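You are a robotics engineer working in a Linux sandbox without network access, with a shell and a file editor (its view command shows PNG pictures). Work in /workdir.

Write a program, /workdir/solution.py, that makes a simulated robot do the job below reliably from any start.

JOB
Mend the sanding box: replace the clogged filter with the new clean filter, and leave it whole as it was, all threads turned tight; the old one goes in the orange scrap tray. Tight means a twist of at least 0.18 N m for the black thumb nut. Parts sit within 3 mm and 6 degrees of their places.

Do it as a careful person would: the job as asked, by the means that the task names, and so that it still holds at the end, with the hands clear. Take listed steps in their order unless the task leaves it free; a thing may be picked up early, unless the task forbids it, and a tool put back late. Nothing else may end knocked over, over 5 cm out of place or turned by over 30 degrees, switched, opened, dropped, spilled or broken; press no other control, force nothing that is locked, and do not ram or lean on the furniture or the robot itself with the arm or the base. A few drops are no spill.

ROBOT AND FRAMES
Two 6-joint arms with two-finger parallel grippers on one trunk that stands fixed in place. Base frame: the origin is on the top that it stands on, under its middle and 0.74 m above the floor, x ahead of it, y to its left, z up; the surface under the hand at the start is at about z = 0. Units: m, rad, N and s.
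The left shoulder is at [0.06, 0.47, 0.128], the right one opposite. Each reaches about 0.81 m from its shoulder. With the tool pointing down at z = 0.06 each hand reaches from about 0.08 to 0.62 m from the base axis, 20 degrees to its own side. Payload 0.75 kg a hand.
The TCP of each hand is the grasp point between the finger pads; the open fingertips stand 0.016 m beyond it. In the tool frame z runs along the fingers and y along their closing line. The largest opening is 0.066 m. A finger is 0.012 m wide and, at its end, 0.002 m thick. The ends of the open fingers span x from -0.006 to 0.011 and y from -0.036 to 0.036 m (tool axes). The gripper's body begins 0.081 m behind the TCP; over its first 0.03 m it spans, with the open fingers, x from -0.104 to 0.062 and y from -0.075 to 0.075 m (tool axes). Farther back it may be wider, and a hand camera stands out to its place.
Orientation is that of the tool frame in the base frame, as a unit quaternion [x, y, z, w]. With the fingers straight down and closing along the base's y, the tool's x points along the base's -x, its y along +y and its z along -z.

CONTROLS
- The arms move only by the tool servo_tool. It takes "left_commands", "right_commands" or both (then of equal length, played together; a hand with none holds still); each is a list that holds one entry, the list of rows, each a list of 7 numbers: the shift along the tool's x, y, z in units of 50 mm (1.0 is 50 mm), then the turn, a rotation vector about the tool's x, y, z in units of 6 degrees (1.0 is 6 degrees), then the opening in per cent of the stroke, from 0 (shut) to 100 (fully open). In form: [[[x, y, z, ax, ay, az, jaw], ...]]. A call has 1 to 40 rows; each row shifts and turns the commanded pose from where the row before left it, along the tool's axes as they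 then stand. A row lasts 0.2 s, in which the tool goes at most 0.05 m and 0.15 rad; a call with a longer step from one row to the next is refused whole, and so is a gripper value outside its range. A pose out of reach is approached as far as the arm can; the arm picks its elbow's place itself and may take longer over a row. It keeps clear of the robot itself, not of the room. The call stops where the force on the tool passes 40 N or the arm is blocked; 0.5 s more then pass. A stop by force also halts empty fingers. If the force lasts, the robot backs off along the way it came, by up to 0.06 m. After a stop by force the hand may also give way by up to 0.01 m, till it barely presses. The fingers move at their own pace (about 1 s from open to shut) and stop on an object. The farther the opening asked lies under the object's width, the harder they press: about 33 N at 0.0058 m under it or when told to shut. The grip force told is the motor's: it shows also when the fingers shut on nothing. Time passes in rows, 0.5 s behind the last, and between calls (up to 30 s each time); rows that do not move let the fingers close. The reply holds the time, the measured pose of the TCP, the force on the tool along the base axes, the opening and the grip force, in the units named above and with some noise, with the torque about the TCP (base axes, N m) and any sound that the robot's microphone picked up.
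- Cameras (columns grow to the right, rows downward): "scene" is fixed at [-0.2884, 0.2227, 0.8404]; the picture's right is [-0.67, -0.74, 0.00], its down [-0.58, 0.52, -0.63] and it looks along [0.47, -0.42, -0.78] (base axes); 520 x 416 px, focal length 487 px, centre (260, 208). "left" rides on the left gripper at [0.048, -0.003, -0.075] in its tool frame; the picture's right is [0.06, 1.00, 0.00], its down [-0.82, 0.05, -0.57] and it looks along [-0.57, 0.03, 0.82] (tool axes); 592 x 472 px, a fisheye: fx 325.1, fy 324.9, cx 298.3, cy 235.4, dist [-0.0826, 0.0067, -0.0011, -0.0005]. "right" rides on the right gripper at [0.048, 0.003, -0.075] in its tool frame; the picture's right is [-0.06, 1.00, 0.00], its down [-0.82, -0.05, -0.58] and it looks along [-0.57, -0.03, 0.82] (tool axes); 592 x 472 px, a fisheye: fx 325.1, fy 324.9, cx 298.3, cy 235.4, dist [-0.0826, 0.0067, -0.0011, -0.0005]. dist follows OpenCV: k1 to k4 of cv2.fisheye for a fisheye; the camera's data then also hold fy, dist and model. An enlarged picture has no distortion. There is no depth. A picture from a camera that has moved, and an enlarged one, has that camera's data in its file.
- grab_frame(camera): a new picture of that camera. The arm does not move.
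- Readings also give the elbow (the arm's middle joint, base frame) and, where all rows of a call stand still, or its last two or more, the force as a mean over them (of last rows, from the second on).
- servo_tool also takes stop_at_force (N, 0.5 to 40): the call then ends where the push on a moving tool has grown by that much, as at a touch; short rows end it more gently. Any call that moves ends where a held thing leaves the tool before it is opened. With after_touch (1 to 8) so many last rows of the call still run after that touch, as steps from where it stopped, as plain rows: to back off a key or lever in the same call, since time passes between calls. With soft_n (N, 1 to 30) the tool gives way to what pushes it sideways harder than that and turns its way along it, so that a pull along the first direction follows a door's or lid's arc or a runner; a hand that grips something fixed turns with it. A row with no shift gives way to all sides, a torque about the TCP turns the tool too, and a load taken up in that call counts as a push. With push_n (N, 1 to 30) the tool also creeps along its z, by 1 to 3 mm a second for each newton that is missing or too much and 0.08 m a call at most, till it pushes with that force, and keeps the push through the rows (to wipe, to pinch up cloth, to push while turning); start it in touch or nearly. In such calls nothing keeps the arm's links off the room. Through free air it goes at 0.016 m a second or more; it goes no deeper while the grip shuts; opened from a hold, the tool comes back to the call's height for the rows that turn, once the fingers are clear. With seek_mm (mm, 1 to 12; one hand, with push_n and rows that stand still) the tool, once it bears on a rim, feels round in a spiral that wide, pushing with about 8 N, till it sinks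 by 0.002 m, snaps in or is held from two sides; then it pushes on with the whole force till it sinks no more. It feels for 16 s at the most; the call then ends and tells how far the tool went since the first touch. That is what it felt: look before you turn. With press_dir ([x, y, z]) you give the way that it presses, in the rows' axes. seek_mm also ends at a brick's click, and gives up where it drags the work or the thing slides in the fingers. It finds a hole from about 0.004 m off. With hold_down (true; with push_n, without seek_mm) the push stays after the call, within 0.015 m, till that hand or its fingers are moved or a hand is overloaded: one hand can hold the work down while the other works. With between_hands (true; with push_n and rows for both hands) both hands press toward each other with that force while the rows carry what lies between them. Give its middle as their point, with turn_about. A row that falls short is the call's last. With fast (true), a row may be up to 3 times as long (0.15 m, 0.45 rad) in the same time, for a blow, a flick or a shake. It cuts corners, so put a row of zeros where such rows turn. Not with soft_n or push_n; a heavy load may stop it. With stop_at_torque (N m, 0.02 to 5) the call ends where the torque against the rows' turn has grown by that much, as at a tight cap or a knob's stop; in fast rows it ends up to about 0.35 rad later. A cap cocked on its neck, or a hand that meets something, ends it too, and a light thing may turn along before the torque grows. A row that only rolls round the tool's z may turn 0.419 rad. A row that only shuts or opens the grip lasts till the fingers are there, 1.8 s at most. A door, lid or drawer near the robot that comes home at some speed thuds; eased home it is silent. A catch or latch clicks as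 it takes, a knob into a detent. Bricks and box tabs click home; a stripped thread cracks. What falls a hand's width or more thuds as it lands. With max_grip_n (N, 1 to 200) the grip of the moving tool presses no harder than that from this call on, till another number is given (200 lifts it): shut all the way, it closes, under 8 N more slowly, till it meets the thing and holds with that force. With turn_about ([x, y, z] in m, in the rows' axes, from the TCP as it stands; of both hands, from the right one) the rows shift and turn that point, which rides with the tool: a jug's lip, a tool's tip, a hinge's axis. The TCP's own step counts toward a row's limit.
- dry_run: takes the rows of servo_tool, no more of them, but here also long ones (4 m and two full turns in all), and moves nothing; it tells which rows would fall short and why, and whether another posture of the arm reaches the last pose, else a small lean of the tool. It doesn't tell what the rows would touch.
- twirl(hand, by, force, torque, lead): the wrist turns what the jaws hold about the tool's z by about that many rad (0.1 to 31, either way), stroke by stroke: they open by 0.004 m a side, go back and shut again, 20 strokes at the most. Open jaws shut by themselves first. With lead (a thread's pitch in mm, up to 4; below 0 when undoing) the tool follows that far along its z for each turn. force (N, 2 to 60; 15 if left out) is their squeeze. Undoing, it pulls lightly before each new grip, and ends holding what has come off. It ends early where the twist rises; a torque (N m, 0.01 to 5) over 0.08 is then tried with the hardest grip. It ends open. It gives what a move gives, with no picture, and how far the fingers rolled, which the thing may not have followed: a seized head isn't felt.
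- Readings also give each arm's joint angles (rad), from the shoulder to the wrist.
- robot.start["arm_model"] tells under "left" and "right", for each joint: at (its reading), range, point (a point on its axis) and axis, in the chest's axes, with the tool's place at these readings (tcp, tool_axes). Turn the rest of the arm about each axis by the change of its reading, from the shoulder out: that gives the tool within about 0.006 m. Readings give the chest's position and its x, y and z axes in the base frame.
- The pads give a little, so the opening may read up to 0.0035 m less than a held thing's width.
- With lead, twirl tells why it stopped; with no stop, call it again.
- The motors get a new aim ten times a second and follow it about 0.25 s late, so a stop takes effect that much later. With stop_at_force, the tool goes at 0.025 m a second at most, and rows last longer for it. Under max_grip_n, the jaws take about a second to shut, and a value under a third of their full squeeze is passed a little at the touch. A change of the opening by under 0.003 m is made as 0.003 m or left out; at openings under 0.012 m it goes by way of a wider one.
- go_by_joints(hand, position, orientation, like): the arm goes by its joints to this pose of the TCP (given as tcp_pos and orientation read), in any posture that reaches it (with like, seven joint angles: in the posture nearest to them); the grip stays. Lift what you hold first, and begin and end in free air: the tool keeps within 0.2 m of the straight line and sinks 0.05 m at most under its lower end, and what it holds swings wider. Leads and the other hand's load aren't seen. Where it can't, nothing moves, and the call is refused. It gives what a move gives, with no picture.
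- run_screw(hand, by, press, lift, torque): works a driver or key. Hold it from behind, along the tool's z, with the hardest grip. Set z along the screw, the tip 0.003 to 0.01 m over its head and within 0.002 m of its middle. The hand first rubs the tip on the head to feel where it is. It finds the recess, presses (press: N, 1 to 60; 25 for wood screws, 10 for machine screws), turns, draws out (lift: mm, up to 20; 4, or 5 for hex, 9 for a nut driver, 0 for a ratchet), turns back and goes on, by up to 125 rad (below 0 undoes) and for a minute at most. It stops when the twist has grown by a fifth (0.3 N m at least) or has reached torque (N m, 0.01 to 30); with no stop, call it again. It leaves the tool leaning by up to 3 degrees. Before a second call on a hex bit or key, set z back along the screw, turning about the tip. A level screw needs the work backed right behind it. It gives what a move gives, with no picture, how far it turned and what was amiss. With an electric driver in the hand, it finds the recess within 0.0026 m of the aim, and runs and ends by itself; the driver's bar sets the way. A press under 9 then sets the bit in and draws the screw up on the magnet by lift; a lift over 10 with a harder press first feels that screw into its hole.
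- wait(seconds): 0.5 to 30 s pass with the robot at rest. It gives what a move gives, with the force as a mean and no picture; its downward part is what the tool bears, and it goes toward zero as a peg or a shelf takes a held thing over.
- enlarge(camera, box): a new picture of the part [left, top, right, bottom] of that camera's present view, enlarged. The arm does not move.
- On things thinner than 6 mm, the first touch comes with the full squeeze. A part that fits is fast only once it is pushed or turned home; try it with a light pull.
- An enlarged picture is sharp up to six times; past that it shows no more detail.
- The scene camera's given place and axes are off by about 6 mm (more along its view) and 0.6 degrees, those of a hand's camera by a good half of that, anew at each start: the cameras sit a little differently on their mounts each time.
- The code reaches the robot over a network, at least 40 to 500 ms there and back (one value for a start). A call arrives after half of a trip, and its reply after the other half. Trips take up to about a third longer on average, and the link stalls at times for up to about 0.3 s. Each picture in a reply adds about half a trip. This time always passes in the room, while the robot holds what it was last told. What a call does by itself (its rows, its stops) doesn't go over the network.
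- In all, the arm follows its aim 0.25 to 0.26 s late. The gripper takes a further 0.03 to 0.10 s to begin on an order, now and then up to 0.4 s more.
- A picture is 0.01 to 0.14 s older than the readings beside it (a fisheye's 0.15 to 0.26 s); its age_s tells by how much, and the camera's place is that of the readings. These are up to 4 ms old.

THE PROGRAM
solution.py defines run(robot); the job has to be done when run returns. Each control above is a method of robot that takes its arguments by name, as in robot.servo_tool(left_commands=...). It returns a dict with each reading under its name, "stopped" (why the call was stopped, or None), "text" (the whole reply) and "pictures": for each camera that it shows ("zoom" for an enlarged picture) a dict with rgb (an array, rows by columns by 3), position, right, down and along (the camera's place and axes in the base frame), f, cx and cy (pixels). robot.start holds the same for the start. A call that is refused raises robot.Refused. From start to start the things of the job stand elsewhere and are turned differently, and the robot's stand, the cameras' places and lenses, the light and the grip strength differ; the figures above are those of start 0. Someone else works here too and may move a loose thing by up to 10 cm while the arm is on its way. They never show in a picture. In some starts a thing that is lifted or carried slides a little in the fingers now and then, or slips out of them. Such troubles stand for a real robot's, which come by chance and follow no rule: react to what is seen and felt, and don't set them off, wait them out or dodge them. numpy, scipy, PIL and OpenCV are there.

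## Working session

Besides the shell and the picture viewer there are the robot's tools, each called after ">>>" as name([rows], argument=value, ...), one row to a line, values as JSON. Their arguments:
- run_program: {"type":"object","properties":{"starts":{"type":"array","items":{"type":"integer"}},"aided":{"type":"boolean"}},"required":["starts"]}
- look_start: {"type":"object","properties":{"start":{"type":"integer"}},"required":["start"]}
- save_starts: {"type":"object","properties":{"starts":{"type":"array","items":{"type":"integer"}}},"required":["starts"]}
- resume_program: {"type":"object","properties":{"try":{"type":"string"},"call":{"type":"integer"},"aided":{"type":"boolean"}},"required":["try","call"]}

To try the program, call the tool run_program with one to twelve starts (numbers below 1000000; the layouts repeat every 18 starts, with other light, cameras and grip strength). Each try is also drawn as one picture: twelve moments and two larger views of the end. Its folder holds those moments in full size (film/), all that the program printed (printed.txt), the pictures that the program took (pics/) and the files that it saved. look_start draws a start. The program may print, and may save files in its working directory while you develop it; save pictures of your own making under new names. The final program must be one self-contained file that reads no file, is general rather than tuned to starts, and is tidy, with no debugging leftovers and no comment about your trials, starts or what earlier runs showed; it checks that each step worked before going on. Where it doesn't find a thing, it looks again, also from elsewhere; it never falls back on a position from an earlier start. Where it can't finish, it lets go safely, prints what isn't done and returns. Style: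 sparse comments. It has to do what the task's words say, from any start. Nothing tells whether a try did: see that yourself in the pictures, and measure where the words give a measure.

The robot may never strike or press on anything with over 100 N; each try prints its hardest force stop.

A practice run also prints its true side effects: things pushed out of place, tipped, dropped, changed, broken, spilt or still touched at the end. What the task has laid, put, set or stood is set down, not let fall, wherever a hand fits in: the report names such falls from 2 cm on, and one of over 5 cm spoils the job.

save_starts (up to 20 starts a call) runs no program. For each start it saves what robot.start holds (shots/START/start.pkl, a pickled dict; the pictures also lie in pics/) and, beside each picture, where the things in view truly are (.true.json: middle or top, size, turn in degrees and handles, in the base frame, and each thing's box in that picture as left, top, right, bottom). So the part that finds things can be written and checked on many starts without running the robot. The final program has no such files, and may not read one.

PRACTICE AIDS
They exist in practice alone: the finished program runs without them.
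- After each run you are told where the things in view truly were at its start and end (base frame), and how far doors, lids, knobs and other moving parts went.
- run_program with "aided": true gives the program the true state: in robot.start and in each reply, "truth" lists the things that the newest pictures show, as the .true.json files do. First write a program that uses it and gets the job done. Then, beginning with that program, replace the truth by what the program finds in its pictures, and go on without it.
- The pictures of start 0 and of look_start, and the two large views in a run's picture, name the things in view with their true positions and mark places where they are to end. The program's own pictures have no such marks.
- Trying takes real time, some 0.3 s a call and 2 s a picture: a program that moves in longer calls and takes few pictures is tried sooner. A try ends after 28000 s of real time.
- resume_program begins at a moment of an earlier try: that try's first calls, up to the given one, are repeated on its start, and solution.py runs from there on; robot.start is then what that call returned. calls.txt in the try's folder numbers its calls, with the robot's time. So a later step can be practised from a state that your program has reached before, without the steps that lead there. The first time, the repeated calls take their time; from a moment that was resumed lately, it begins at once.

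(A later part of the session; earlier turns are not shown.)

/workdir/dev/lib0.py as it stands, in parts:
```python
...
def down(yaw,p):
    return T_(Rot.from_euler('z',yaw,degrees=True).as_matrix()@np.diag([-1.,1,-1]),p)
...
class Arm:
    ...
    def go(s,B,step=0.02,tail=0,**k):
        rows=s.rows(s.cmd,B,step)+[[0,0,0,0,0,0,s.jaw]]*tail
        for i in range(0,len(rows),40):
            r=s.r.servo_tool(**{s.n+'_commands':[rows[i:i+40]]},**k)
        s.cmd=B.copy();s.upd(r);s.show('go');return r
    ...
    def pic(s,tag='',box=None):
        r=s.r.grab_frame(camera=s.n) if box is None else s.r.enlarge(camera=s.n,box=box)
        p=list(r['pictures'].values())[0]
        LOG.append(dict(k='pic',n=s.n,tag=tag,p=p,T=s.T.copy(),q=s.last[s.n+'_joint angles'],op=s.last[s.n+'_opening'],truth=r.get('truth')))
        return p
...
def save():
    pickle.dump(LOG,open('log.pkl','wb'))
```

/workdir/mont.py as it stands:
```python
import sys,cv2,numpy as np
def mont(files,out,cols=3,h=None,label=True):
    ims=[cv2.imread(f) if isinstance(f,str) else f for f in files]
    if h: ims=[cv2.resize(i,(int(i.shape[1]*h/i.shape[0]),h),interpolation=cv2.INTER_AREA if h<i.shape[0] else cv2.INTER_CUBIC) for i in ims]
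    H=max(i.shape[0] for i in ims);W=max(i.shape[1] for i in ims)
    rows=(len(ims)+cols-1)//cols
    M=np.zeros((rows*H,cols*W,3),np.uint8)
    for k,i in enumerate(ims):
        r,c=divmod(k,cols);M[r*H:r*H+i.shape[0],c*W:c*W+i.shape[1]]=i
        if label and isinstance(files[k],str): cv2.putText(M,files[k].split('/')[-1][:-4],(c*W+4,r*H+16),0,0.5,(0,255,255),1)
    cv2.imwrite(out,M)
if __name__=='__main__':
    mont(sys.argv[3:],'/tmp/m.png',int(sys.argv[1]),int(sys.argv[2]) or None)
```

```bash
cd /workdir; cut -c1-150 runs/004_start4/printed.txt | sed 's/go left//; s/M \[.*//' | head -84; python3 mont.py 3 0 runs/004_start4/pics/*_left.png
```

```text
 t 0.9 cmd [0.3507 0.054  0.2493] err mm [0.3 0.  0. ] deg [-0.   -0.11 -0.  ] F [0.1, -0.8, -0.7] 
 t 1.8 cmd [0.3507 0.054  0.2493] err mm [0.2 0.  0. ] deg [-0.   -0.11 -0.  ] F [0.4, -0.6, -1.1] 
 t 4.3 cmd [0.2  0.   0.25] err mm [  2.2  -2.1 -12.4] deg [ 1.49  0.   -0.11] F [1.9, -6.1, 2.3] 
wait left t 5.5 cmd [0.2  0.   0.25] err mm [  1.9  -2.1 -12.1] deg [ 1.49 -0.11 -0.11] F [1.4, -4.9, 2.1] 
 t 6.4 cmd [0.2  0.   0.25] err mm [  1.7  -2.1 -11.8] deg [ 1.49 -0.11 -0.11] F [1.4, -5.4, 1.7] 
 t 7.3 cmd [0.2  0.   0.25] err mm [  1.7  -2.  -11.6] deg [ 1.38 -0.11 -0.11] F [2.4, -5.0, 1.1] 
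wait left t 11.1 cmd [0.2  0.   0.25] err mm [  1.5  -1.8 -10.7] deg [ 1.26 -0.11 -0.11] F [2.0, -4.4, 1.2] 
 t 12.5 cmd [0.1988 0.0014 0.2586] err mm [  1.6  -2.4 -12.8] deg [ 1.58 -0.21 -0.32] F [2.3, -7.3, 3.3] 
 t 13.6 cmd [0.1985 0.0022 0.2619] err mm [  0.4  -3.1 -13.6] deg [ 1.7   0.05 -0.28] F [1.6, -5.0, 0.9] 
 t 14.7 cmd [0.1994 0.003  0.2633] err mm [ -0.7  -2.8 -12.1] deg [ 1.31  0.11 -0.27] F [3.0, -8.5, 3.2] 
 t 15.8 cmd [0.2004 0.0028 0.2623] err mm [ -0.7  -2.6 -10.4] deg [ 1.03 -0.02 -0.27] F [-0.8, 1.2, -2.8] 
 t 17.0 cmd [0.2006 0.0026 0.2608] err mm [-0.9 -2.2 -8.6] deg [ 0.76 -0.11 -0.27] F [0.6, -2.5, 0.4] 
 t 18.1 cmd [0.2009 0.0023 0.259 ] err mm [-1.2 -0.3 -2.2] deg [ 0.48 -0.32 -0.16] F [-1.8, 4.3, -3.4] 
wait left t 19.3 cmd [0.2009 0.0023 0.259 ] err mm [-1.2 -0.3 -1.9] deg [ 0.48 -0.43 -0.16] F [-1.5, 2.6, -3.5] 
 t 23.1 cmd [ 0.16  -0.045  0.22 ] err mm [0.8 3.  4.9] deg [-0.32 -0.65  0.65] F [-0.6, 4.8, -1.5] 
 t 24.2 cmd [ 0.1594 -0.0474  0.2161] err mm [0.7 0.9 4.1] deg [-0.18 -0.92  0.36] F [-1.5, 7.4, -3.9] 
 t 25.4 cmd [ 0.1593 -0.0462  0.2159] err mm [-0.6 -0.6 -4.7] deg [ 0.78 -0.68 -0.1 ] F [0.8, -5.4, 2.7] 
 t 26.5 cmd [ 0.1603 -0.0448  0.223 ] err mm [ -0.3  -1.6 -11. ] deg [ 1.48 -0.47 -0.16] F [0.3, -0.7, -1.1] 
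 t 27.6 cmd [ 0.1603 -0.0436  0.2294] err mm [ -0.6  -2.4 -15.2] deg [ 1.54 -0.44 -0.28] F [1.8, -9.2, 3.4] 
 t 28.7 cmd [ 0.1606 -0.0428  0.234 ] err mm [-0.9 -1.4 -9. ] deg [ 1.17 -0.45 -0.24] F [-0.2, 2.5, -2.6] 
 t 29.8 cmd [ 0.1608 -0.0435  0.23  ] err mm [-1.2 -1.5 -9.8] deg [ 1.24 -0.45 -0.25] F [2.1, -7.2, 3.2] 
wait left t 31.0 cmd [ 0.1608 -0.0435  0.23  ] err mm [-1.1 -1.4 -9.7] deg [ 1.24 -0.45 -0.25] F [1.6, -7.1, 3.9] 
 t 33.2 cmd [ 0.16  -0.045  0.15 ] err mm [  1.7   0.7 -12.2] deg [ 1.7  -0.24 -0.  ] F [1.8, -6.9, 0.7] 
 t 34.4 cmd [ 0.1586 -0.0456  0.1598] err mm [  2.1   1.2 -15.9] deg [ 1.93 -0.44  0.  ] F [1.6, -4.7, -0.4] 
 t 35.5 cmd [ 0.1581 -0.046   0.1646] err mm [  0.8   0.7 -17.9] deg [ 2.14 -0.06 -0.01] F [0.6, -1.4, -1.4] 
 t 36.6 cmd [ 0.159  -0.0458  0.1673] err mm [  0.9   0.5 -16.5] deg [ 2.07 -0.13  0.  ] F [1.0, -4.2, 0.0] 
 t 37.7 cmd [ 0.159  -0.0456  0.1666] err mm [  0.9   0.3 -15.4] deg [ 2.07 -0.13  0.  ] F [1.3, -5.9, 0.8] 
 t 38.8 cmd [ 0.1591 -0.0453  0.1657] err mm [  0.9  -0.3 -14.6] deg [ 1.83 -0.21  0.01] F [1.2, -8.6, 1.5] 
 t 40.0 cmd [ 0.1591 -0.0448  0.1648] err mm [  0.9  -1.  -13.8] deg [ 1.47 -0.28  0.  ] F [1.9, -6.7, 1.1] 
wait left t 41.2 cmd [ 0.1591 -0.0448  0.1648] err mm [  0.9  -0.9 -13.7] deg [ 1.47 -0.28  0.  ] F [2.9, -7.0, 1.1] 
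 t 42.4 cmd [ 0.1601 -0.0448  0.1648] err mm [ -0.1  -0.5 -14.3] deg [ 1.64 -0.28  0.  ] F [1.7, -7.6, 2.1] 
 t 43.3 cmd [ 0.1611 -0.0448  0.1648] err mm [ -1.1  -0.4 -14.2] deg [ 1.64 -0.28  0.  ] F [1.2, -4.6, 0.7] 
 t 44.2 cmd [ 0.1621 -0.0448  0.1648] err mm [ -1.1  -0.3 -13.8] deg [ 1.47 -0.28  0.  ] F [0.1, -1.7, -0.8] 
 t 45.1 cmd [ 0.1631 -0.0448  0.1648] err mm [ -0.9   0.  -13.5] deg [ 1.47 -0.28  0.  ] F [0.5, -4.0, -0.5] 
 t 46.1 cmd [ 0.1641 -0.0448  0.1648] err mm [ -1.6   0.  -13.2] deg [ 1.39 -0.36  0.01] F [-0.5, 0.7, -1.2] 
 t 47.0 cmd [ 0.1651 -0.0448  0.1648] err mm [ -1.3   0.3 -12.9] deg [ 1.39 -0.36  0.01] F [-0.8, -1.6, -1.5] 
 t 47.9 cmd [ 0.1661 -0.0448  0.1648] err mm [ -1.   -0.5 -11. ] deg [ 1.07 -0.36  0.01] F [-0.7, 2.7, -1.6] 
 t 48.8 cmd [ 0.1671 -0.0448  0.1648] err mm [ -1.   -0.1 -10.7] deg [ 1.07 -0.36  0.01] F [-0.8, 1.8, -2.1] 
 t 49.7 cmd [ 0.1681 -0.0448  0.1648] err mm [ -0.8   0.  -10. ] deg [ 0.99 -0.44  0.01] F [0.3, 0.0, -0.7] 
 t 50.6 cmd [ 0.1691 -0.0448  0.1648] err mm [-1.   0.1 -9.8] deg [ 0.99 -0.44  0.01] F [-1.1, 1.1, -1.7] 
 t 51.6 cmd [ 0.1701 -0.0448  0.1648] err mm [-1.8  0.  -9.5] deg [ 0.99 -0.44  0.01] F [-0.8, 2.0, -1.4] 
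 t 52.6 cmd [ 0.1711 -0.0448  0.1648] err mm [-1.1  0.4 -9. ] deg [ 0.91 -0.52  0.01] F [0.0, 0.5, -2.2] 
 t 53.5 cmd [ 0.1701 -0.0448  0.1648] err mm [-0.2  0.1 -8.2] deg [ 0.75 -0.52  0.01] F [-0.1, -0.4, 0.3] 
 t 54.4 cmd [ 0.1691 -0.0448  0.1648] err mm [ 0.9  0.1 -8. ] deg [ 0.75 -0.52  0.01] F [1.3, -1.5, 0.1] 
 t 55.3 cmd [ 0.1681 -0.0448  0.1648] err mm [ 1.6  0.  -7.9] deg [ 0.75 -0.52  0.01] F [0.7, -3.7, 1.4] 
 t 56.2 cmd [ 0.1671 -0.0448  0.1648] err mm [ 2.4  0.1 -8. ] deg [ 0.75 -0.52  0.01] F [1.3, -3.8, -0.6] 
 t 57.1 cmd [ 0.1661 -0.0448  0.1648] err mm [ 1.3 -0.3 -7.9] deg [ 0.75 -0.52  0.01] F [1.5, -5.3, 2.1] 
 t 58.0 cmd [ 0.1651 -0.0448  0.1648] err mm [ 2.3 -0.2 -7.8] deg [ 0.75 -0.52  0.01] F [1.4, -4.0, 1.7] 
 t 59.0 cmd [ 0.1641 -0.0448  0.1648] err mm [ 1.6 -0.5 -7.7] deg [ 0.75 -0.52  0.01] F [1.1, -5.6, 1.5] 
 t 59.9 cmd [ 0.1631 -0.0448  0.1648] err mm [ 1.9  0.3 -8.7] deg [ 0.91 -0.52  0.01] F [1.6, -5.2, 1.8] 
 t 60.8 cmd [ 0.1621 -0.0448  0.1648] err mm [ 1.9  0.  -8.6] deg [ 0.91 -0.52  0.01] F [0.9, -3.7, 0.4] 
 t 61.8 cmd [ 0.1611 -0.0448  0.1648] err mm [ 1.9 -0.2 -8.5] deg [ 0.91 -0.52  0.01] F [0.8, -3.8, 1.3] 
 t 62.7 cmd [ 0.1601 -0.0448  0.1648] err mm [ 2.7 -0.2 -8.5] deg [ 0.91 -0.52  0.01] F [1.0, -4.6, 1.1] 
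 t 63.7 cmd [ 0.1591 -0.0448  0.1648] err mm [ 1.9 -0.2 -8.6] deg [ 1.07 -0.52  0.01] F [1.8, -6.2, 1.8] 
 t 64.6 cmd [ 0.1591 -0.0448  0.1668] err mm [  1.7  -0.2 -10.6] deg [ 1.07 -0.52  0.01] F [1.0, -1.3, 0.1] 
 t 65.5 cmd [ 0.1591 -0.0448  0.1688] err mm [  1.4   0.3 -12.3] deg [ 1.23 -0.36  0.01] F [-0.2, 0.9, -1.6] 
 t 66.4 cmd [ 0.1591 -0.0448  0.1708] err mm [  1.4   1.  -12.3] deg [ 1.23 -0.36  0.01] F [0.3, 2.6, -1.3] 
 t 67.3 cmd [ 0.1591 -0.0448  0.1728] err mm [  1.2   0.9 -11.7] deg [ 1.23 -0.36  0.01] F [-1.0, 1.6, -2.2] 
 t 68.3 cmd [ 0.1591 -0.0448  0.1748] err mm [  1.1   0.8 -11.4] deg [ 1.07 -0.52 -0.15] F [0.2, 2.7, -2.2] 
 t 69.2 cmd [ 0.1591 -0.0448  0.1768] err mm [ 1.1  0.8 -9.6] deg [ 0.99 -0.44 -0.15] F [-0.4, 2.8, -1.3] 
 t 70.1 cmd [ 0.1591 -0.0448  0.1788] err mm [ 1.   0.7 -8.1] deg [ 0.91 -0.52 -0.15] F [0.0, 3.0, -2.4] 
 t 71.0 cmd [ 0.1591 -0.0448  0.1808] err mm [ 1.   0.3 -6.7] deg [ 0.67 -0.44 -0.07] F [0.0, 3.8, -2.6] 
 t 72.0 cmd [ 0.1591 -0.0448  0.1828] err mm [ 0.9  0.1 -5.7] deg [ 0.5  -0.6  -0.15] F [-0.4, 3.4, -2.1] 
 t 72.9 cmd [ 0.1591 -0.0448  0.1848] err mm [ 1.   0.1 -3.9] deg [ 0.34 -0.6  -0.15] F [-0.7, 4.4, -3.0] 
 t 73.8 cmd [ 0.1591 -0.0448  0.1868] err mm [ 0.6  0.3 -3.5] deg [ 0.34 -0.6  -0.07] F [-0.2, 3.2, -2.0] 
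 t 74.7 cmd [ 0.1591 -0.0448  0.1888] err mm [ 0.8  0.5 -3.1] deg [ 0.34 -0.6  -0.07] F [-1.0, 5.0, -1.9] 
 t 75.6 cmd [ 0.1591 -0.0448  0.1908] err mm [ 0.7  0.5 -2.1] deg [ 0.18 -0.76 -0.07] F [-1.4, 4.5, -3.0] 
 t 76.5 cmd [ 0.1591 -0.0448  0.1928] err mm [0.5 0.8 0.4] deg [-0.07 -0.68 -0.15] F [-1.3, 6.3, -2.3] 
 t 77.5 cmd [ 0.1591 -0.0448  0.1908] err mm [0.5 0.7 2.6] deg [-0.07 -0.68 -0.15] F [0.0, 1.2, 0.9] 
 t 78.4 cmd [ 0.1591 -0.0448  0.1888] err mm [ 0.6 -0.2  1.4] deg [-0.07 -0.68 -0.15] F [0.2, -2.3, 2.1] 
 t 79.3 cmd [ 0.1591 -0.0448  0.1868] err mm [ 0.6 -0.2  1.3] deg [-0.07 -0.68 -0.15] F [0.3, -3.2, 1.6] 
 t 80.2 cmd [ 0.1591 -0.0448  0.1848] err mm [ 0.6 -0.2  0.3] deg [ 0.1  -0.68 -0.15] F [1.2, -3.3, 2.5] 
 t 81.2 cmd [ 0.1591 -0.0448  0.1828] err mm [ 0.6 -0.2 -0.4] deg [ 0.18 -0.76 -0.15] F [-0.9, -4.0, 1.6] 
 t 82.1 cmd [ 0.1591 -0.0448  0.1808] err mm [ 0.9 -0.6 -1.7] deg [ 0.34 -0.6  -0.15] F [0.1, -3.8, 2.1] 
 t 83.0 cmd [ 0.1591 -0.0448  0.1788] err mm [ 0.6 -0.1 -4.2] deg [ 0.58 -0.52 -0.15] F [0.7, -3.9, 1.4] 
 t 83.9 cmd [ 0.1591 -0.0448  0.1768] err mm [ 0.5 -0.2 -4.1] deg [ 0.58 -0.52 -0.15] F [1.3, -4.3, 1.9] 
 t 84.9 cmd [ 0.1591 -0.0448  0.1748] err mm [ 0.4 -0.3 -5.4] deg [ 0.66 -0.6  -0.15] F [0.8, -4.3, 2.7] 
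 t 85.8 cmd [ 0.1591 -0.0448  0.1728] err mm [ 0.6 -0.5 -5.4] deg [ 0.66 -0.6  -0.15] F [0.4, -4.3, 1.3] 
 t 86.7 cmd [ 0.1591 -0.0448  0.1708] err mm [ 0.5  0.2 -7.5] deg [ 0.91 -0.52 -0.15] F [0.0, -6.1, 1.7] 
 t 87.6 cmd [ 0.1591 -0.0448  0.1688] err mm [ 0.4  0.4 -7.5] deg [ 0.99 -0.44 -0.15] F [1.4, -5.7, 1.5] 
 t 88.5 cmd [ 0.1591 -0.0448  0.1668] err mm [ 0.5  0.  -7.5] deg [ 0.99 -0.44 -0.15] F [0.2, -4.4, 1.9] 
 t 89.5 cmd [ 0.1591 -0.0448  0.1648] err mm [ 0.5 -0.3 -7.3] deg [ 0.91 -0.52 -0.15] F [1.4, -5.9, 1.5] 
 t 91.2 cmd [0.16  0.033 0.14 ] err mm [-0.5 -0.8 -9.5] deg [ 1.3  -0.16 -0.16] F [0.7, -4.5, 1.1] 
 t 92.3 cmd [0.1604 0.0336 0.1476] err mm [-0.1 -0.2 -9.8] deg [ 1.36 -0.45 -0.29] F [1.1, -5.6, 1.2] 
```

View /tmp/m.png

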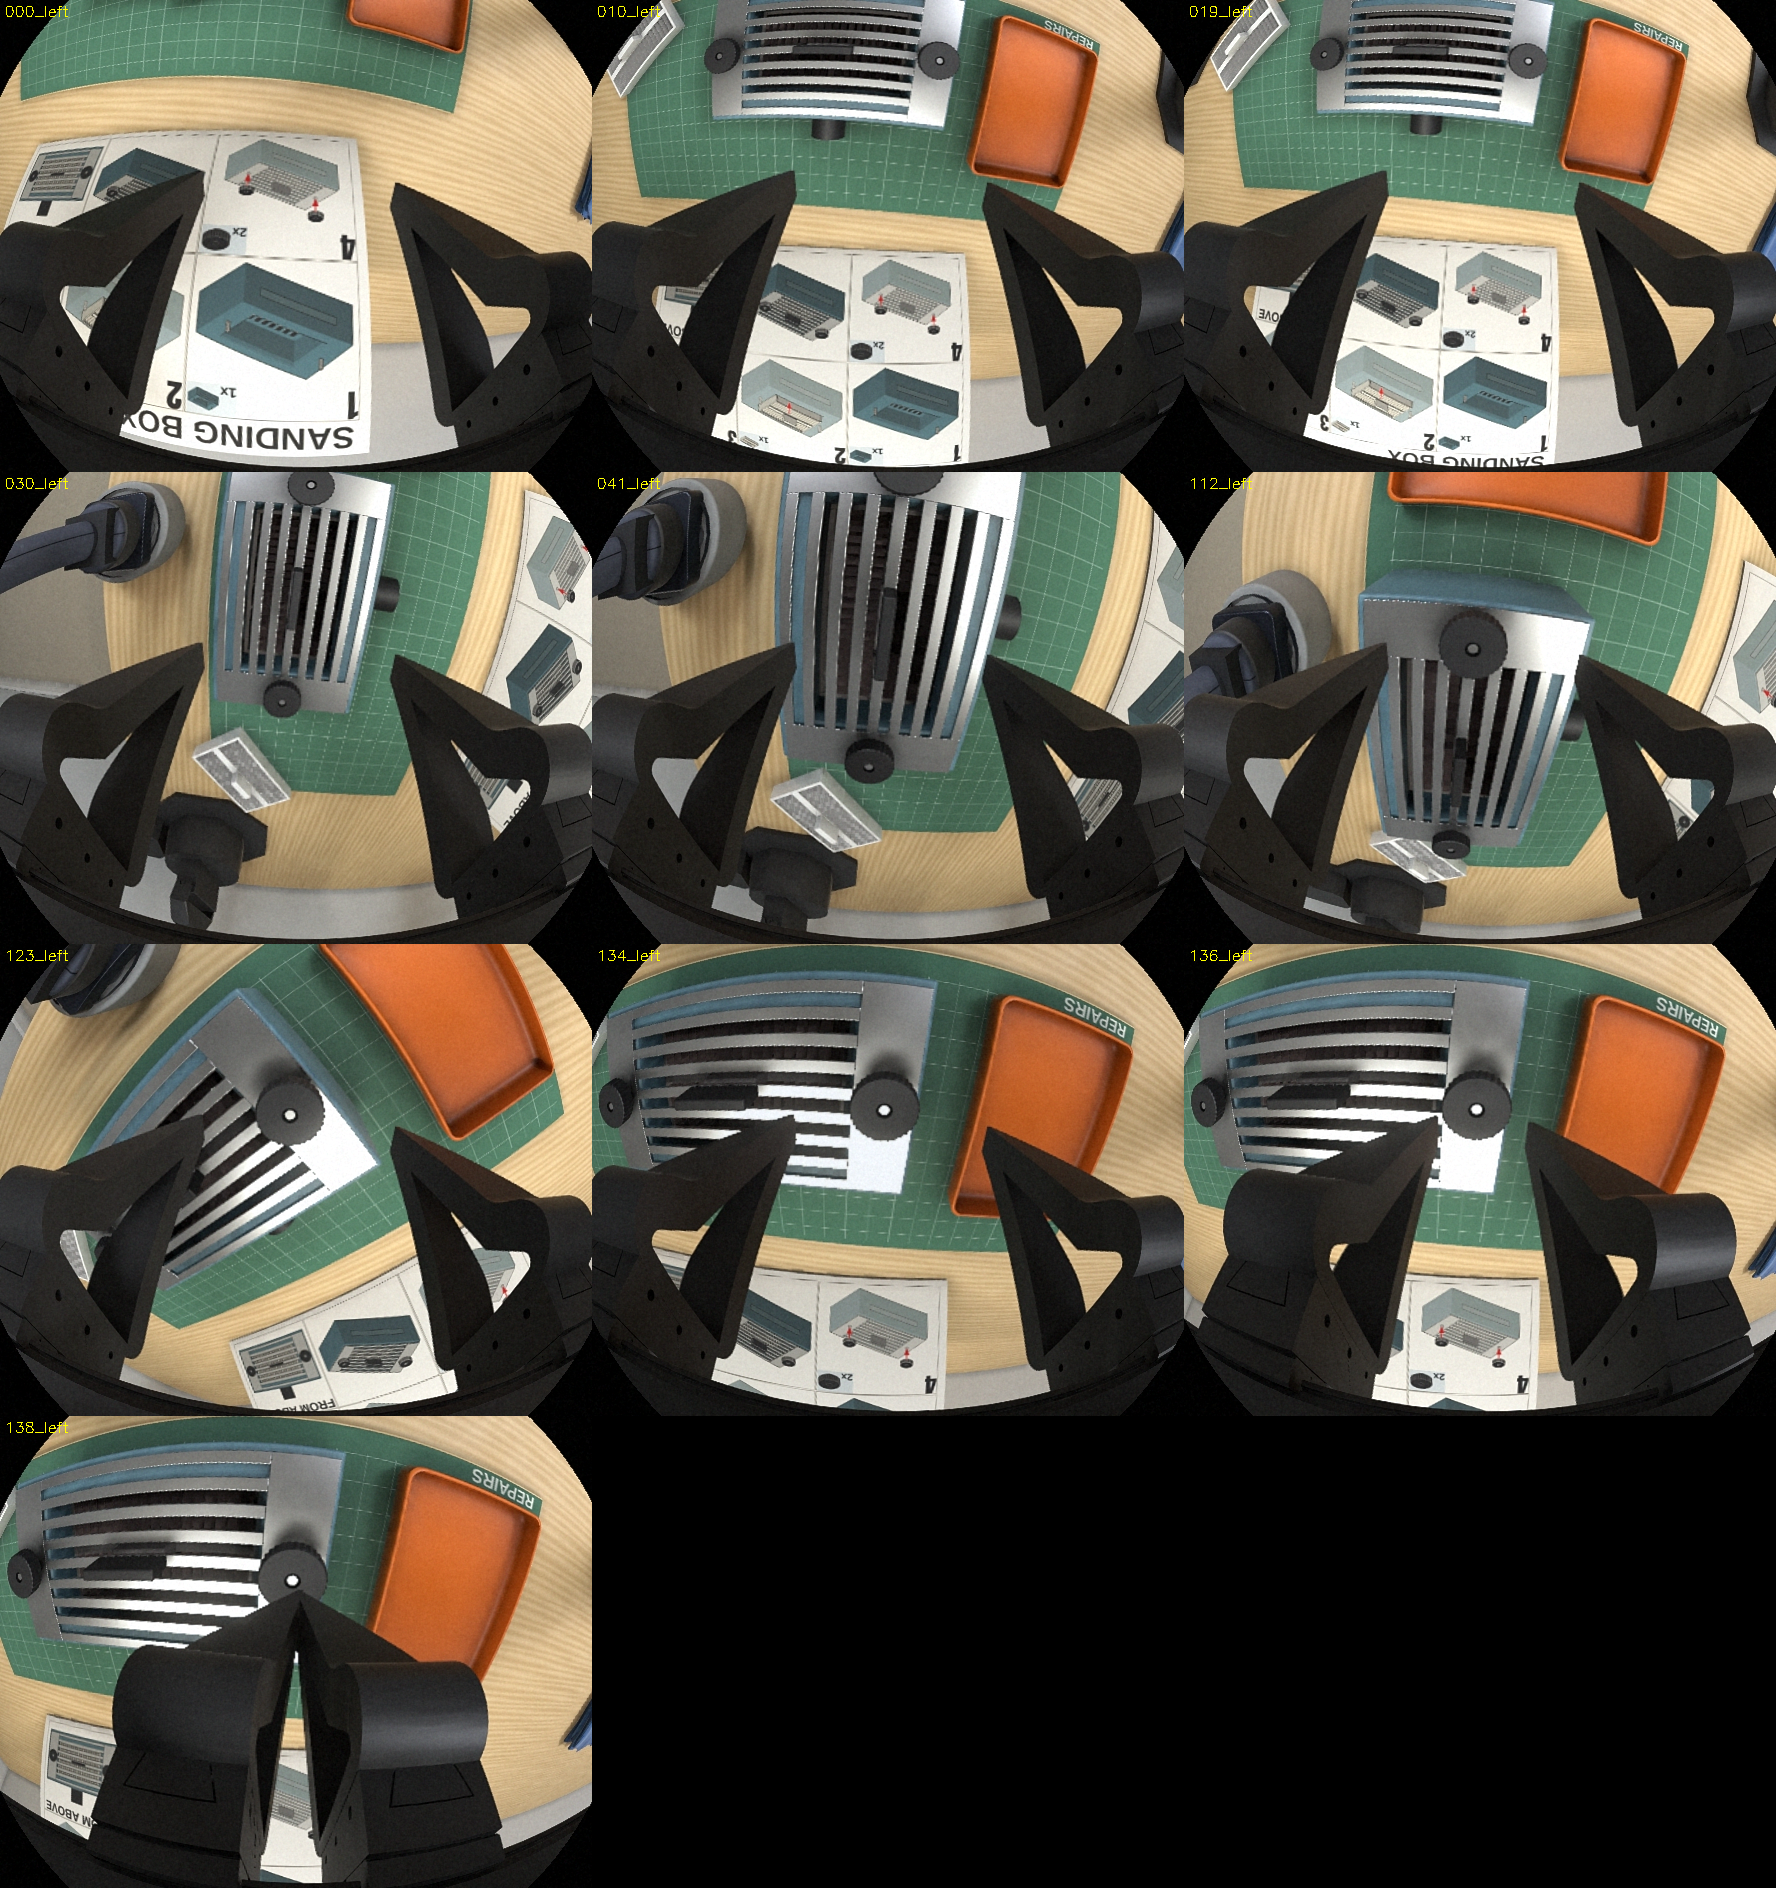

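```bash
cd /workdir; cat > dev/kin.py <<'E'
import numpy as np,pickle
from scipy.spatial.transform import Rotation as Rot
np.set_printoptions(precision=4,suppress=True,linewidth=200)
IDX=[0,1,3,4,5,6]
class Kin:
    def __init__(s,m):
        s.at=np.array(m['at'])[IDX];s.P=np.array(m['point'])[IDX]+[0,0,0.128];s.A=np.array(m['axis'])[IDX];s.A/=np.linalg.norm(s.A,axis=1)[:,None]
        s.T0=np.eye(4);s.T0[:3,:3]=Rot.from_matrix(np.array(m['tool_axes']).T).as_matrix();s.T0[:3,3]=np.array(m['tcp'])+[0,0,0.128]
    def fk(s,q,jac=False):
        T=np.eye(4);ax=[];pt=[]
        for i in range(6):
            ax.append(T[:3,:3]@s.A[i]);pt.append(T[:3,:3]@s.P[i]+T[:3,3])
            E=np.eye(4);E[:3,:3]=Rot.from_rotvec(s.A[i]*(q[i]-s.at[i])).as_matrix();E[:3,3]=s.P[i]-E[:3,:3]@s.P[i];T=T@E
        T=T@s.T0
        if jac: return T,np.array([np.r_[np.cross(a,T[:3,3]-p),a] for a,p in zip(ax,pt)]).T
        return T
    def ik(s,B,q):
        q=np.array(q,float)
        for i in range(30):
            T,J=s.fk(q,True);e=np.r_[B[:3,3]-T[:3,3],Rot.from_matrix(B[:3,:3]@T[:3,:3].T).as_rotvec()]
            q+=np.linalg.solve(J.T@J+1e-6*np.eye(6),J.T@e)
            if np.abs(e).max()<1e-7:break
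        return q
E
python3 - <<'E'
import sys;sys.path.insert(0,'/workdir/dev')
from kin import *
d=pickle.load(open('/workdir/shots/4/start.pkl','rb'));K=Kin(d['arm_model']['left'])
L=[l for l in pickle.load(open('/workdir/runs/004_start4/log.pkl','rb')) if l['k']=='mv']
pq=None
for i,l in enumerate(L[:84]):
    q=np.array(l['q'])[IDX];qm=K.ik(l['T'],q);qc=K.ik(l['cmd'],q);T,J=K.fk(q,True)
    if pq is not None and (i<30 or i>52): print(i,'e',((qm-qc)*1e3).round(0)[[0,1,2,4]],'dcmd',((qc-pc)*1e3).round(0)[[0,1,2,4]],'dq',((qm-pq)*1e3).round(0)[[0,1,2,4]],'tau',(J[:3].T@l['F']).round(2)[[0,1,2,4]], ((T[:3,3]-l['T'][:3,3])*1e3).round(1) if i%10==0 else '')
    pq=qm;pc=qc
E
```

```text
1 e [ 0. -2.  3. -3.] dcmd [0. 0. 0. 0.] dq [ 0. -1.  2. -1.] tau [ 0.01  0.65  0.25 -0.15] 
2 e [-0. 23.  4. -2.] dcmd [ 321. -169.  302. -147.] dq [ 320. -144.  303. -146.] tau [-0.03 -0.43 -1.36 -1.26] 
3 e [ 1. 22.  4. -2.] dcmd [ 0.  0. -0.  0.] dq [ 1. -1.  0. -0.] tau [ 0.03 -0.47 -1.16 -1.01] 
4 e [ 2. 23.  2. -1.] dcmd [0. 0. 0. 0.] dq [ 0.  0. -1.  1.] tau [ 0.1  -0.22 -1.1  -1.1 ] 
5 e [ 1. 20.  6. -4.] dcmd [ 0.  0. -0.  0.] dq [-0. -3.  4. -3.] tau [-0.43  0.06 -0.92 -1.09] 
6 e [ 1. 18.  7. -4.] dcmd [ 0.  0. -0.  0.] dq [ 0. -2.  1. -0.] tau [-0.32 -0.06 -0.87 -0.95] 
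7 e [ 3. 22.  6. -3.] dcmd [ -1. -13.  -8.   4.] dq [ 0. -8. -9.  5.] tau [-0.06 -0.72 -1.75 -1.52] 
8 e [ 4. 26.  3. -0.] dcmd [-1. -7.  0. -0.] dq [-0. -3. -3.  2.] tau [-0.06  0.19 -0.8  -1.05] 
9 e [ 5. 17. 13. -8.] dcmd [-1. -5.  3. -3.] dq [ -1. -14.  14. -10.] tau [-0.23 -0.46 -1.85 -1.8 ] 
10 e [  5.  13.  14. -10.] dcmd [-1.  6. -7.  5.] dq [-0.  2. -6.  3.] tau [0.21 1.2  0.94 0.28] [-0.   0.2 -0.1]
11 e [  5.   8.  16. -12.] dcmd [-0.  4. -2.  3.] dq [-0. -1. -0.  1.] tau [ 0.07  0.12 -0.38 -0.51] 
12 e [6. 3. 3. 1.] dcmd [-0.  5. -2.  2.] dq [ -0.  -0. -16.  15.] tau [0.24 1.07 1.43 0.93] 
13 e [6. 3. 2. 1.] dcmd [ 0.  0. -0.  0.] dq [ 1. -0. -1.  0.] tau [0.34 1.33 1.28 0.59] 
14 e [  1. -26.  32. -13.] dcmd [ 103.  200. -221.   35.] dq [  98.  171. -191.   21.] tau [-0.18  0.31  0.86  0.97] 
15 e [ 4. -4. -7.  5.] dcmd [ -1.  23. -30.  13.] dq [  2.  46. -69.  31.] tau [0.03 1.36 1.74 1.51] 
16 e [ 7. 10. -3.  3.] dcmd [ -2. -15.  30. -14.] dq [  0.  -1.  34. -16.] tau [ 0.12 -0.97 -1.27 -1.08] 
17 e [ 6. 24. -6.  6.] dcmd [ -3. -14.   2.  -1.] dq [-3. -1. -1.  1.] tau [-0.08  0.64  0.23 -0.15] 
18 e [  7.  15.  26. -16.] dcmd [ -0. -13.   1.  -1.] dq [  1. -22.  33. -23.] tau [-0.01 -0.99 -1.86 -1.87] 
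19 e [ 7. 14.  7. -2.] dcmd [ -1.   6. -28.  18.] dq [ -1.   5. -47.  33.] tau [-0.15  1.12  0.94  0.5 ] 
20 e [ 7. 15.  8. -3.] dcmd [  0.  -2.  17. -11.] dq [  1.  -1.  18. -12.] tau [-0.36 -0.99 -1.57 -1.49] [0.4 0.2 0.4]
21 e [ 7. 14.  8. -3.] dcmd [0. 0. 0. 0.] dq [-0. -0.  1. -0.] tau [-0.11 -1.37 -1.75 -1.45] 
22 e [ 0. 25. -2.  6.] dcmd [   7.  -88.  433. -326.] dq [  -0.  -78.  423. -317.] tau [-0.23 -0.29 -1.57 -1.42] 
23 e [ 1. 24. 11. -3.] dcmd [ -0. -19.   0.  -4.] dq [  0. -19.  13. -13.] tau [-0.35  0.29 -0.81 -0.98] 
24 e [ 1. 29.  9. -2.] dcmd [ -1.  -4. -10.   6.] dq [ -0.   1. -11.   8.] tau [-0.17  0.76  0.14 -0.3 ] 
25 e [ 2. 29.  5.  2.] dcmd [-0. -5. -1.  0.] dq [-0. -5. -5.  3.] tau [-0.1   0.1  -0.79 -0.86] 
26 e [ 2. 30. -1.  6.] dcmd [-0. -1.  5. -3.] dq [ 0.  0. -2.  1.] tau [-0.08 -0.28 -1.35 -1.21] 
27 e [ 2. 29. -2.  4.] dcmd [-0. -2.  6. -4.] dq [ 0. -3.  6. -7.] tau [ 0.24 -0.59 -2.05 -1.73] 
28 e [ 2. 26.  1. -2.] dcmd [-0.  1.  1.  1.] dq [-0. -2.  4. -5.] tau [-0.31 -0.42 -1.62 -1.39] 
29 e [ 2. 25.  1. -2.] dcmd [ 0.  0. -0.  0.] dq [-0. -0.  0. -0.] tau [-0.8  -0.41 -1.7  -1.48] 
53 e [ 1. 17. -0.  0.] dcmd [ 2. -1.  2. -1.] dq [ 4.  1. -1.  3.] tau [-0.3  -0.76 -1.71 -1.29] 
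54 e [ 2. 16.  8. -7.] dcmd [-0.  1. -8.  7.] dq [ 0. -0.  0. -0.] tau [-0.38 -0.01 -0.3  -0.29] 
55 e [  1.  15.  14. -10.] dcmd [-0.  1. -8.  7.] dq [-0.  1. -2.  5.] tau [0.01 0.81 0.65 0.19] 
56 e [  1.  11.  21. -12.] dcmd [-0.  1. -8.  7.] dq [-0. -3. -2.  5.] tau [-0.41  0.61  0.84  0.5 ] 
57 e [  1.  12.  19. -10.] dcmd [-0.  1. -9.  7.] dq [  0.   1. -11.  10.] tau [0.35 1.09 0.98 0.36] 
58 e [  2.   8.  23. -15.] dcmd [-0.  1. -9.  8.] dq [ 1. -2. -4.  3.] tau [-0.37  1.06  1.12  0.53] 
59 e [  2.   8.  19. -11.] dcmd [-0.  1. -9.  8.] dq [ -1.   1. -14.  12.] tau [-0.08  0.57  0.88  0.57] 
60 e [ 2.  7. 15. -8.] dcmd [-0.  1. -9.  8.] dq [  1.   1. -13.  10.] tau [-0.3   1.13  1.22  0.6 ] [ 0.2 -0.4  0.1]
61 e [ 2.  5. 13. -8.] dcmd [-0.  1. -9.  8.] dq [ -1.   0. -11.   7.] tau [-0.38  1.19  1.4   0.76] 
62 e [  3.   3.  13. -10.] dcmd [-0.  2. -9.  8.] dq [ 1. -1. -9.  6.] tau [-0.14  0.93  1.19  0.69] 
63 e [ 2.  1. 11. -8.] dcmd [ -0.   2. -10.   8.] dq [ -0.  -0. -12.  10.] tau [-0.08  1.34  1.61  0.91] 
64 e [ 3.  0. 12. -8.] dcmd [ -0.   2. -10.   8.] dq [ 1.  0. -9.  8.] tau [-0.21  0.87  1.1   0.65] 
65 e [ 3. -1. 12. -7.] dcmd [ -0.   2. -10.   8.] dq [ -0.   1. -10.   9.] tau [0.02 0.7  1.35 1.03] 
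66 e [ 4. -4. 14. -9.] dcmd [ -0.   2. -10.   8.] dq [ 1. -1. -8.  6.] tau [0.27 1.29 1.61 0.95] 
67 e [ 3. -8. 13. -8.] dcmd [ -0.   2. -11.   8.] dq [ -1.  -2. -12.  10.] tau [0.04 0.79 1.63 1.3 ] 
68 e [ 3. -5. -0.  2.] dcmd [ 0. -2. 11. -8.] dq [ 0.  1. -2.  1.] tau [-0.12 -0.55 -0.1   0.23] 
69 e [ 3. -1. -3.  1.] dcmd [ 0. -2. 10. -8.] dq [ 0.  2.  7. -9.] tau [ 0.13 -0.96 -0.98 -0.47] 
70 e [ 3. -1. -2.  0.] dcmd [ 0. -2. 10. -8.] dq [-0. -2. 11. -9.] tau [ 0.16 -0.65 -0.97 -0.65] [-0.4  0.  -0.3]
71 e [ 4.  1. -3.  1.] dcmd [ 0. -2. 10. -8.] dq [ 0.  0.  9. -7.] tau [-0.29 -1.11 -1.29 -0.71] 
72 e [ 4.  2. -2.  1.] dcmd [ 0. -2. 10. -8.] dq [ 1. -1. 11. -9.] tau [ 0.86 -0.64 -1.07 -0.76] 
73 e [ 3.  7. -7.  3.] dcmd [ 0. -2.  9. -8.] dq [-1.  4.  5. -5.] tau [ 0.33 -0.91 -1.23 -0.76] 
74 e [ 3.  7.  2. -0.] dcmd [ 0. -1.  9. -8.] dq [  0.  -1.  17. -12.] tau [ 0.03 -0.55 -1.07 -0.8 ] 
75 e [3. 8. 0. 0.] dcmd [ 0. -1.  9. -8.] dq [ 0. -1.  8. -7.] tau [-0.24 -0.8  -1.32 -0.9 ] 
76 e [ 4.  9.  3. -2.] dcmd [ 0. -1.  9. -8.] dq [  1.  -0.  12. -10.] tau [ 0.02 -1.24 -1.56 -0.89] 
77 e [ 4. 10.  0. -1.] dcmd [ 0. -1.  9. -8.] dq [-0.  0.  6. -7.] tau [ 0.22 -0.51 -1.13 -0.86] 
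78 e [ 4. 10.  7. -4.] dcmd [ 0. -1.  9. -7.] dq [ -0.  -1.  15. -10.] tau [ 0.61 -0.68 -1.56 -1.2 ] 
79 e [ 3. 11.  6. -1.] dcmd [ 0. -1.  8. -7.] dq [-0. -0.  7. -5.] tau [-0.15 -0.59 -1.49 -1.18] 
80 e [ 3. 13.  2.  0.] dcmd [ 0. -1.  8. -7.] dq [-0.  1.  4. -6.] tau [ 0.33 -0.86 -1.36 -0.88] [-0.2 -0.3  0.5]
81 e [ 4. 13.  1. -1.] dcmd [ 0. -1.  8. -7.] dq [ 1. -1.  7. -8.] tau [-0.13 -0.61 -1.55 -1.22] 
82 e [ 5. 23. -3.  1.] dcmd [ -31. -274.  528. -222.] dq [ -30. -264.  523. -221.] tau [ 0.14 -0.48 -1.5  -0.9 ] 
83 e [ 6. 21.  1. -1.] dcmd [ -4. -18.   2.  -1.] dq [ -3. -20.   6.  -3.] tau [ 0.08 -0.48 -1.8  -1.14] 
```

```bash
cd /workdir; python3 - <<'E'
import pickle,numpy as np,cv2
from scipy.spatial.transform import Rotation as Rot
np.set_printoptions(precision=4,suppress=True,linewidth=200)
ims=[]
for s in range(18):
    d=pickle.load(open(f'shots/{s}/start.pkl','rb'))
    for n in ['left','right']:
        p=d['pictures'][n];R=Rot.from_quat(d[n+'_orientation']).as_matrix()
        if s<7: print(s,n,p['f'],p['fy'],p['cx'],p['cy'],p['dist'],R.T@(p['position']-d[n+'_tcp_pos']),R.T@p['along'],p['rgb'].shape)
        if s<12: ims.append(p['rgb'][...,::-1])
    print(d['pictures']['scene']['f'],d['pictures']['scene']['rgb'].shape,end=' ')
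import mont
mont.mont(ims,'/tmp/m.png',6,250)
E
```

```text
0 left 325.1 324.9 298.3 235.4 [-0.0826  0.0067 -0.0011 -0.0005] [ 0.0477 -0.0027 -0.0737] [-0.5751  0.0321  0.8175] (472, 592, 3)
0 right 325.1 324.9 298.3 235.4 [-0.0826  0.0067 -0.0011 -0.0005] [ 0.0483  0.0028 -0.0744] [-0.5752 -0.0364  0.8172] (472, 592, 3)
487.1 (416, 520, 3) 1 left 325.1 324.9 298.3 235.4 [-0.0826  0.0067 -0.0011 -0.0005] [ 0.0486 -0.0034 -0.0732] [-0.576   0.034   0.8168] (472, 592, 3)
1 right 325.1 324.9 298.3 235.4 [-0.0826  0.0067 -0.0011 -0.0005] [ 0.0477  0.003  -0.0744] [-0.5739 -0.0337  0.8182] (472, 592, 3)
571.5 (416, 520, 3) 2 left 325.1 324.9 298.3 235.4 [-0.0826  0.0067 -0.0011 -0.0005] [ 0.0476 -0.003  -0.0739] [-0.5747  0.0361  0.8177] (472, 592, 3)
2 right 325.1 324.9 298.3 235.4 [-0.0826  0.0067 -0.0011 -0.0005] [ 0.0482  0.0031 -0.0743] [-0.5741 -0.0324  0.8182] (472, 592, 3)
450.8 (416, 520, 3) 3 left 325.1 324.9 298.3 235.4 [-0.0826  0.0067 -0.0011 -0.0005] [ 0.0478 -0.0034 -0.0736] [-0.5731  0.0352  0.8187] (472, 592, 3)
3 right 325.1 324.9 298.3 235.4 [-0.0826  0.0067 -0.0011 -0.0005] [ 0.0484  0.003  -0.0744] [-0.5731 -0.0329  0.8188] (472, 592, 3)
571.5 (416, 520, 3) 4 left 325.1 324.9 298.3 235.4 [-0.0826  0.0067 -0.0011 -0.0005] [ 0.0466 -0.003  -0.0726] [-0.5746  0.0355  0.8177] (472, 592, 3)
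4 right 325.1 324.9 298.3 235.4 [-0.0826  0.0067 -0.0011 -0.0005] [ 0.0482  0.003  -0.0744] [-0.5729 -0.0339  0.8189] (472, 592, 3)
466.8 (416, 520, 3) 5 left 325.1 324.9 298.3 235.4 [-0.0826  0.0067 -0.0011 -0.0005] [ 0.0481 -0.0033 -0.0739] [-0.5743  0.0333  0.8179] (472, 592, 3)
5 right 325.1 324.9 298.3 235.4 [-0.0826  0.0067 -0.0011 -0.0005] [ 0.0479  0.0035 -0.074 ] [-0.5754 -0.0346  0.8171] (472, 592, 3)
463.1 (416, 520, 3) 6 left 325.1 324.9 298.3 235.4 [-0.0826  0.0067 -0.0011 -0.0005] [ 0.0475 -0.0026 -0.0737] [-0.5737  0.0338  0.8184] (472, 592, 3)
6 right 325.1 324.9 298.3 235.4 [-0.0826  0.0067 -0.0011 -0.0005] [ 0.0481  0.0025 -0.0743] [-0.572  -0.0362  0.8193] (472, 592, 3)
450.6 (416, 520, 3) 521.9 (416, 520, 3) 553.6 (416, 520, 3) 571.5 (416, 520, 3) 571.5 (416, 520, 3) 571.5 (416, 520, 3) 505.6 (416, 520, 3) 476.3 (416, 520, 3) 487.0 (416, 520, 3) 571.5 (416, 520, 3) 523.5 (416, 520, 3) 398.3 (416, 520, 3) 
```

View /tmp/m.png

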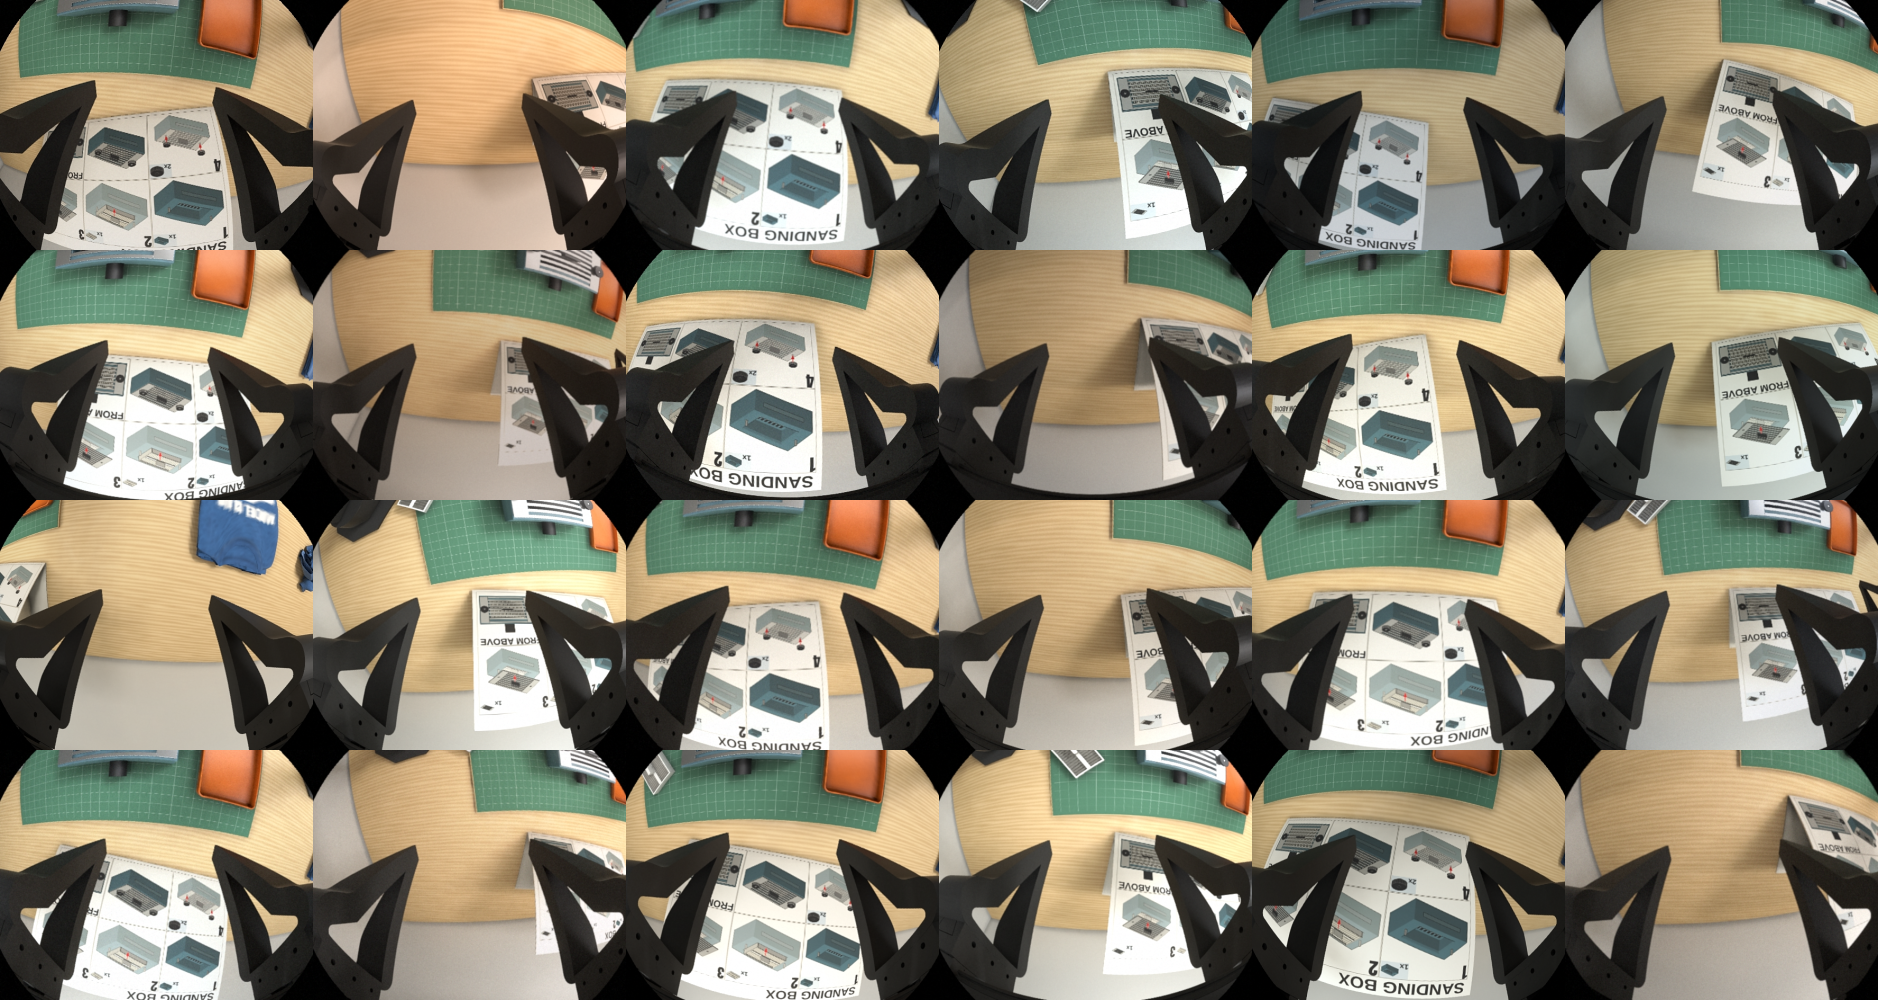

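```bash
cd /workdir; cat > dev/e2.py <<'E'
def run(robot):
    for n,s in (('left',1),('right',-1)):
        A=Arm(robot,n)
        A.go(down(0,[0.27,0.30*s,0.26]));A.go(down(-25*s,[0.27,0.34*s,0.12]),tail=2)
        for j in (100,70,42,12):
            A.jaw=j;A.go(A.cmd,tail=3);A.pic('fing');A.pic('fingz',[150,110,450,410])
        A.jaw=100
        A.go(down(0,[0.22,0.25*s,0.22]))
        if n=='right':
            A.go(down(0,[0.17,-0.28,0.16]),tail=3);A.pic('filter');A.pic('filterz',[150,0,450,300])
            A.go(down(0,[0.17,-0.28,0.22]))
        A.go(down(-90*s,[0.16,-0.045+0.0*s,0.25]),tail=3);A.pic('box');A.pic('boxz',[170,0,430,260])
        for yaw in (-90,-60,-30,0,30):
            A.go(down(yaw*s,[0.16,-0.045+0.078*s,0.16]),tail=3);A.pic('nut')
        A.go(down(0,[0.17,-0.045+0.03*s,0.22]),tail=3);A.pic('box0');A.pic('box0z',[130,0,470,240])
        A.go(down(0,[0.27,0.30*s,0.26]))
    save()
E
cat dev/lib0.py dev/e2.py > solution.py
```

```text
(no output)
```

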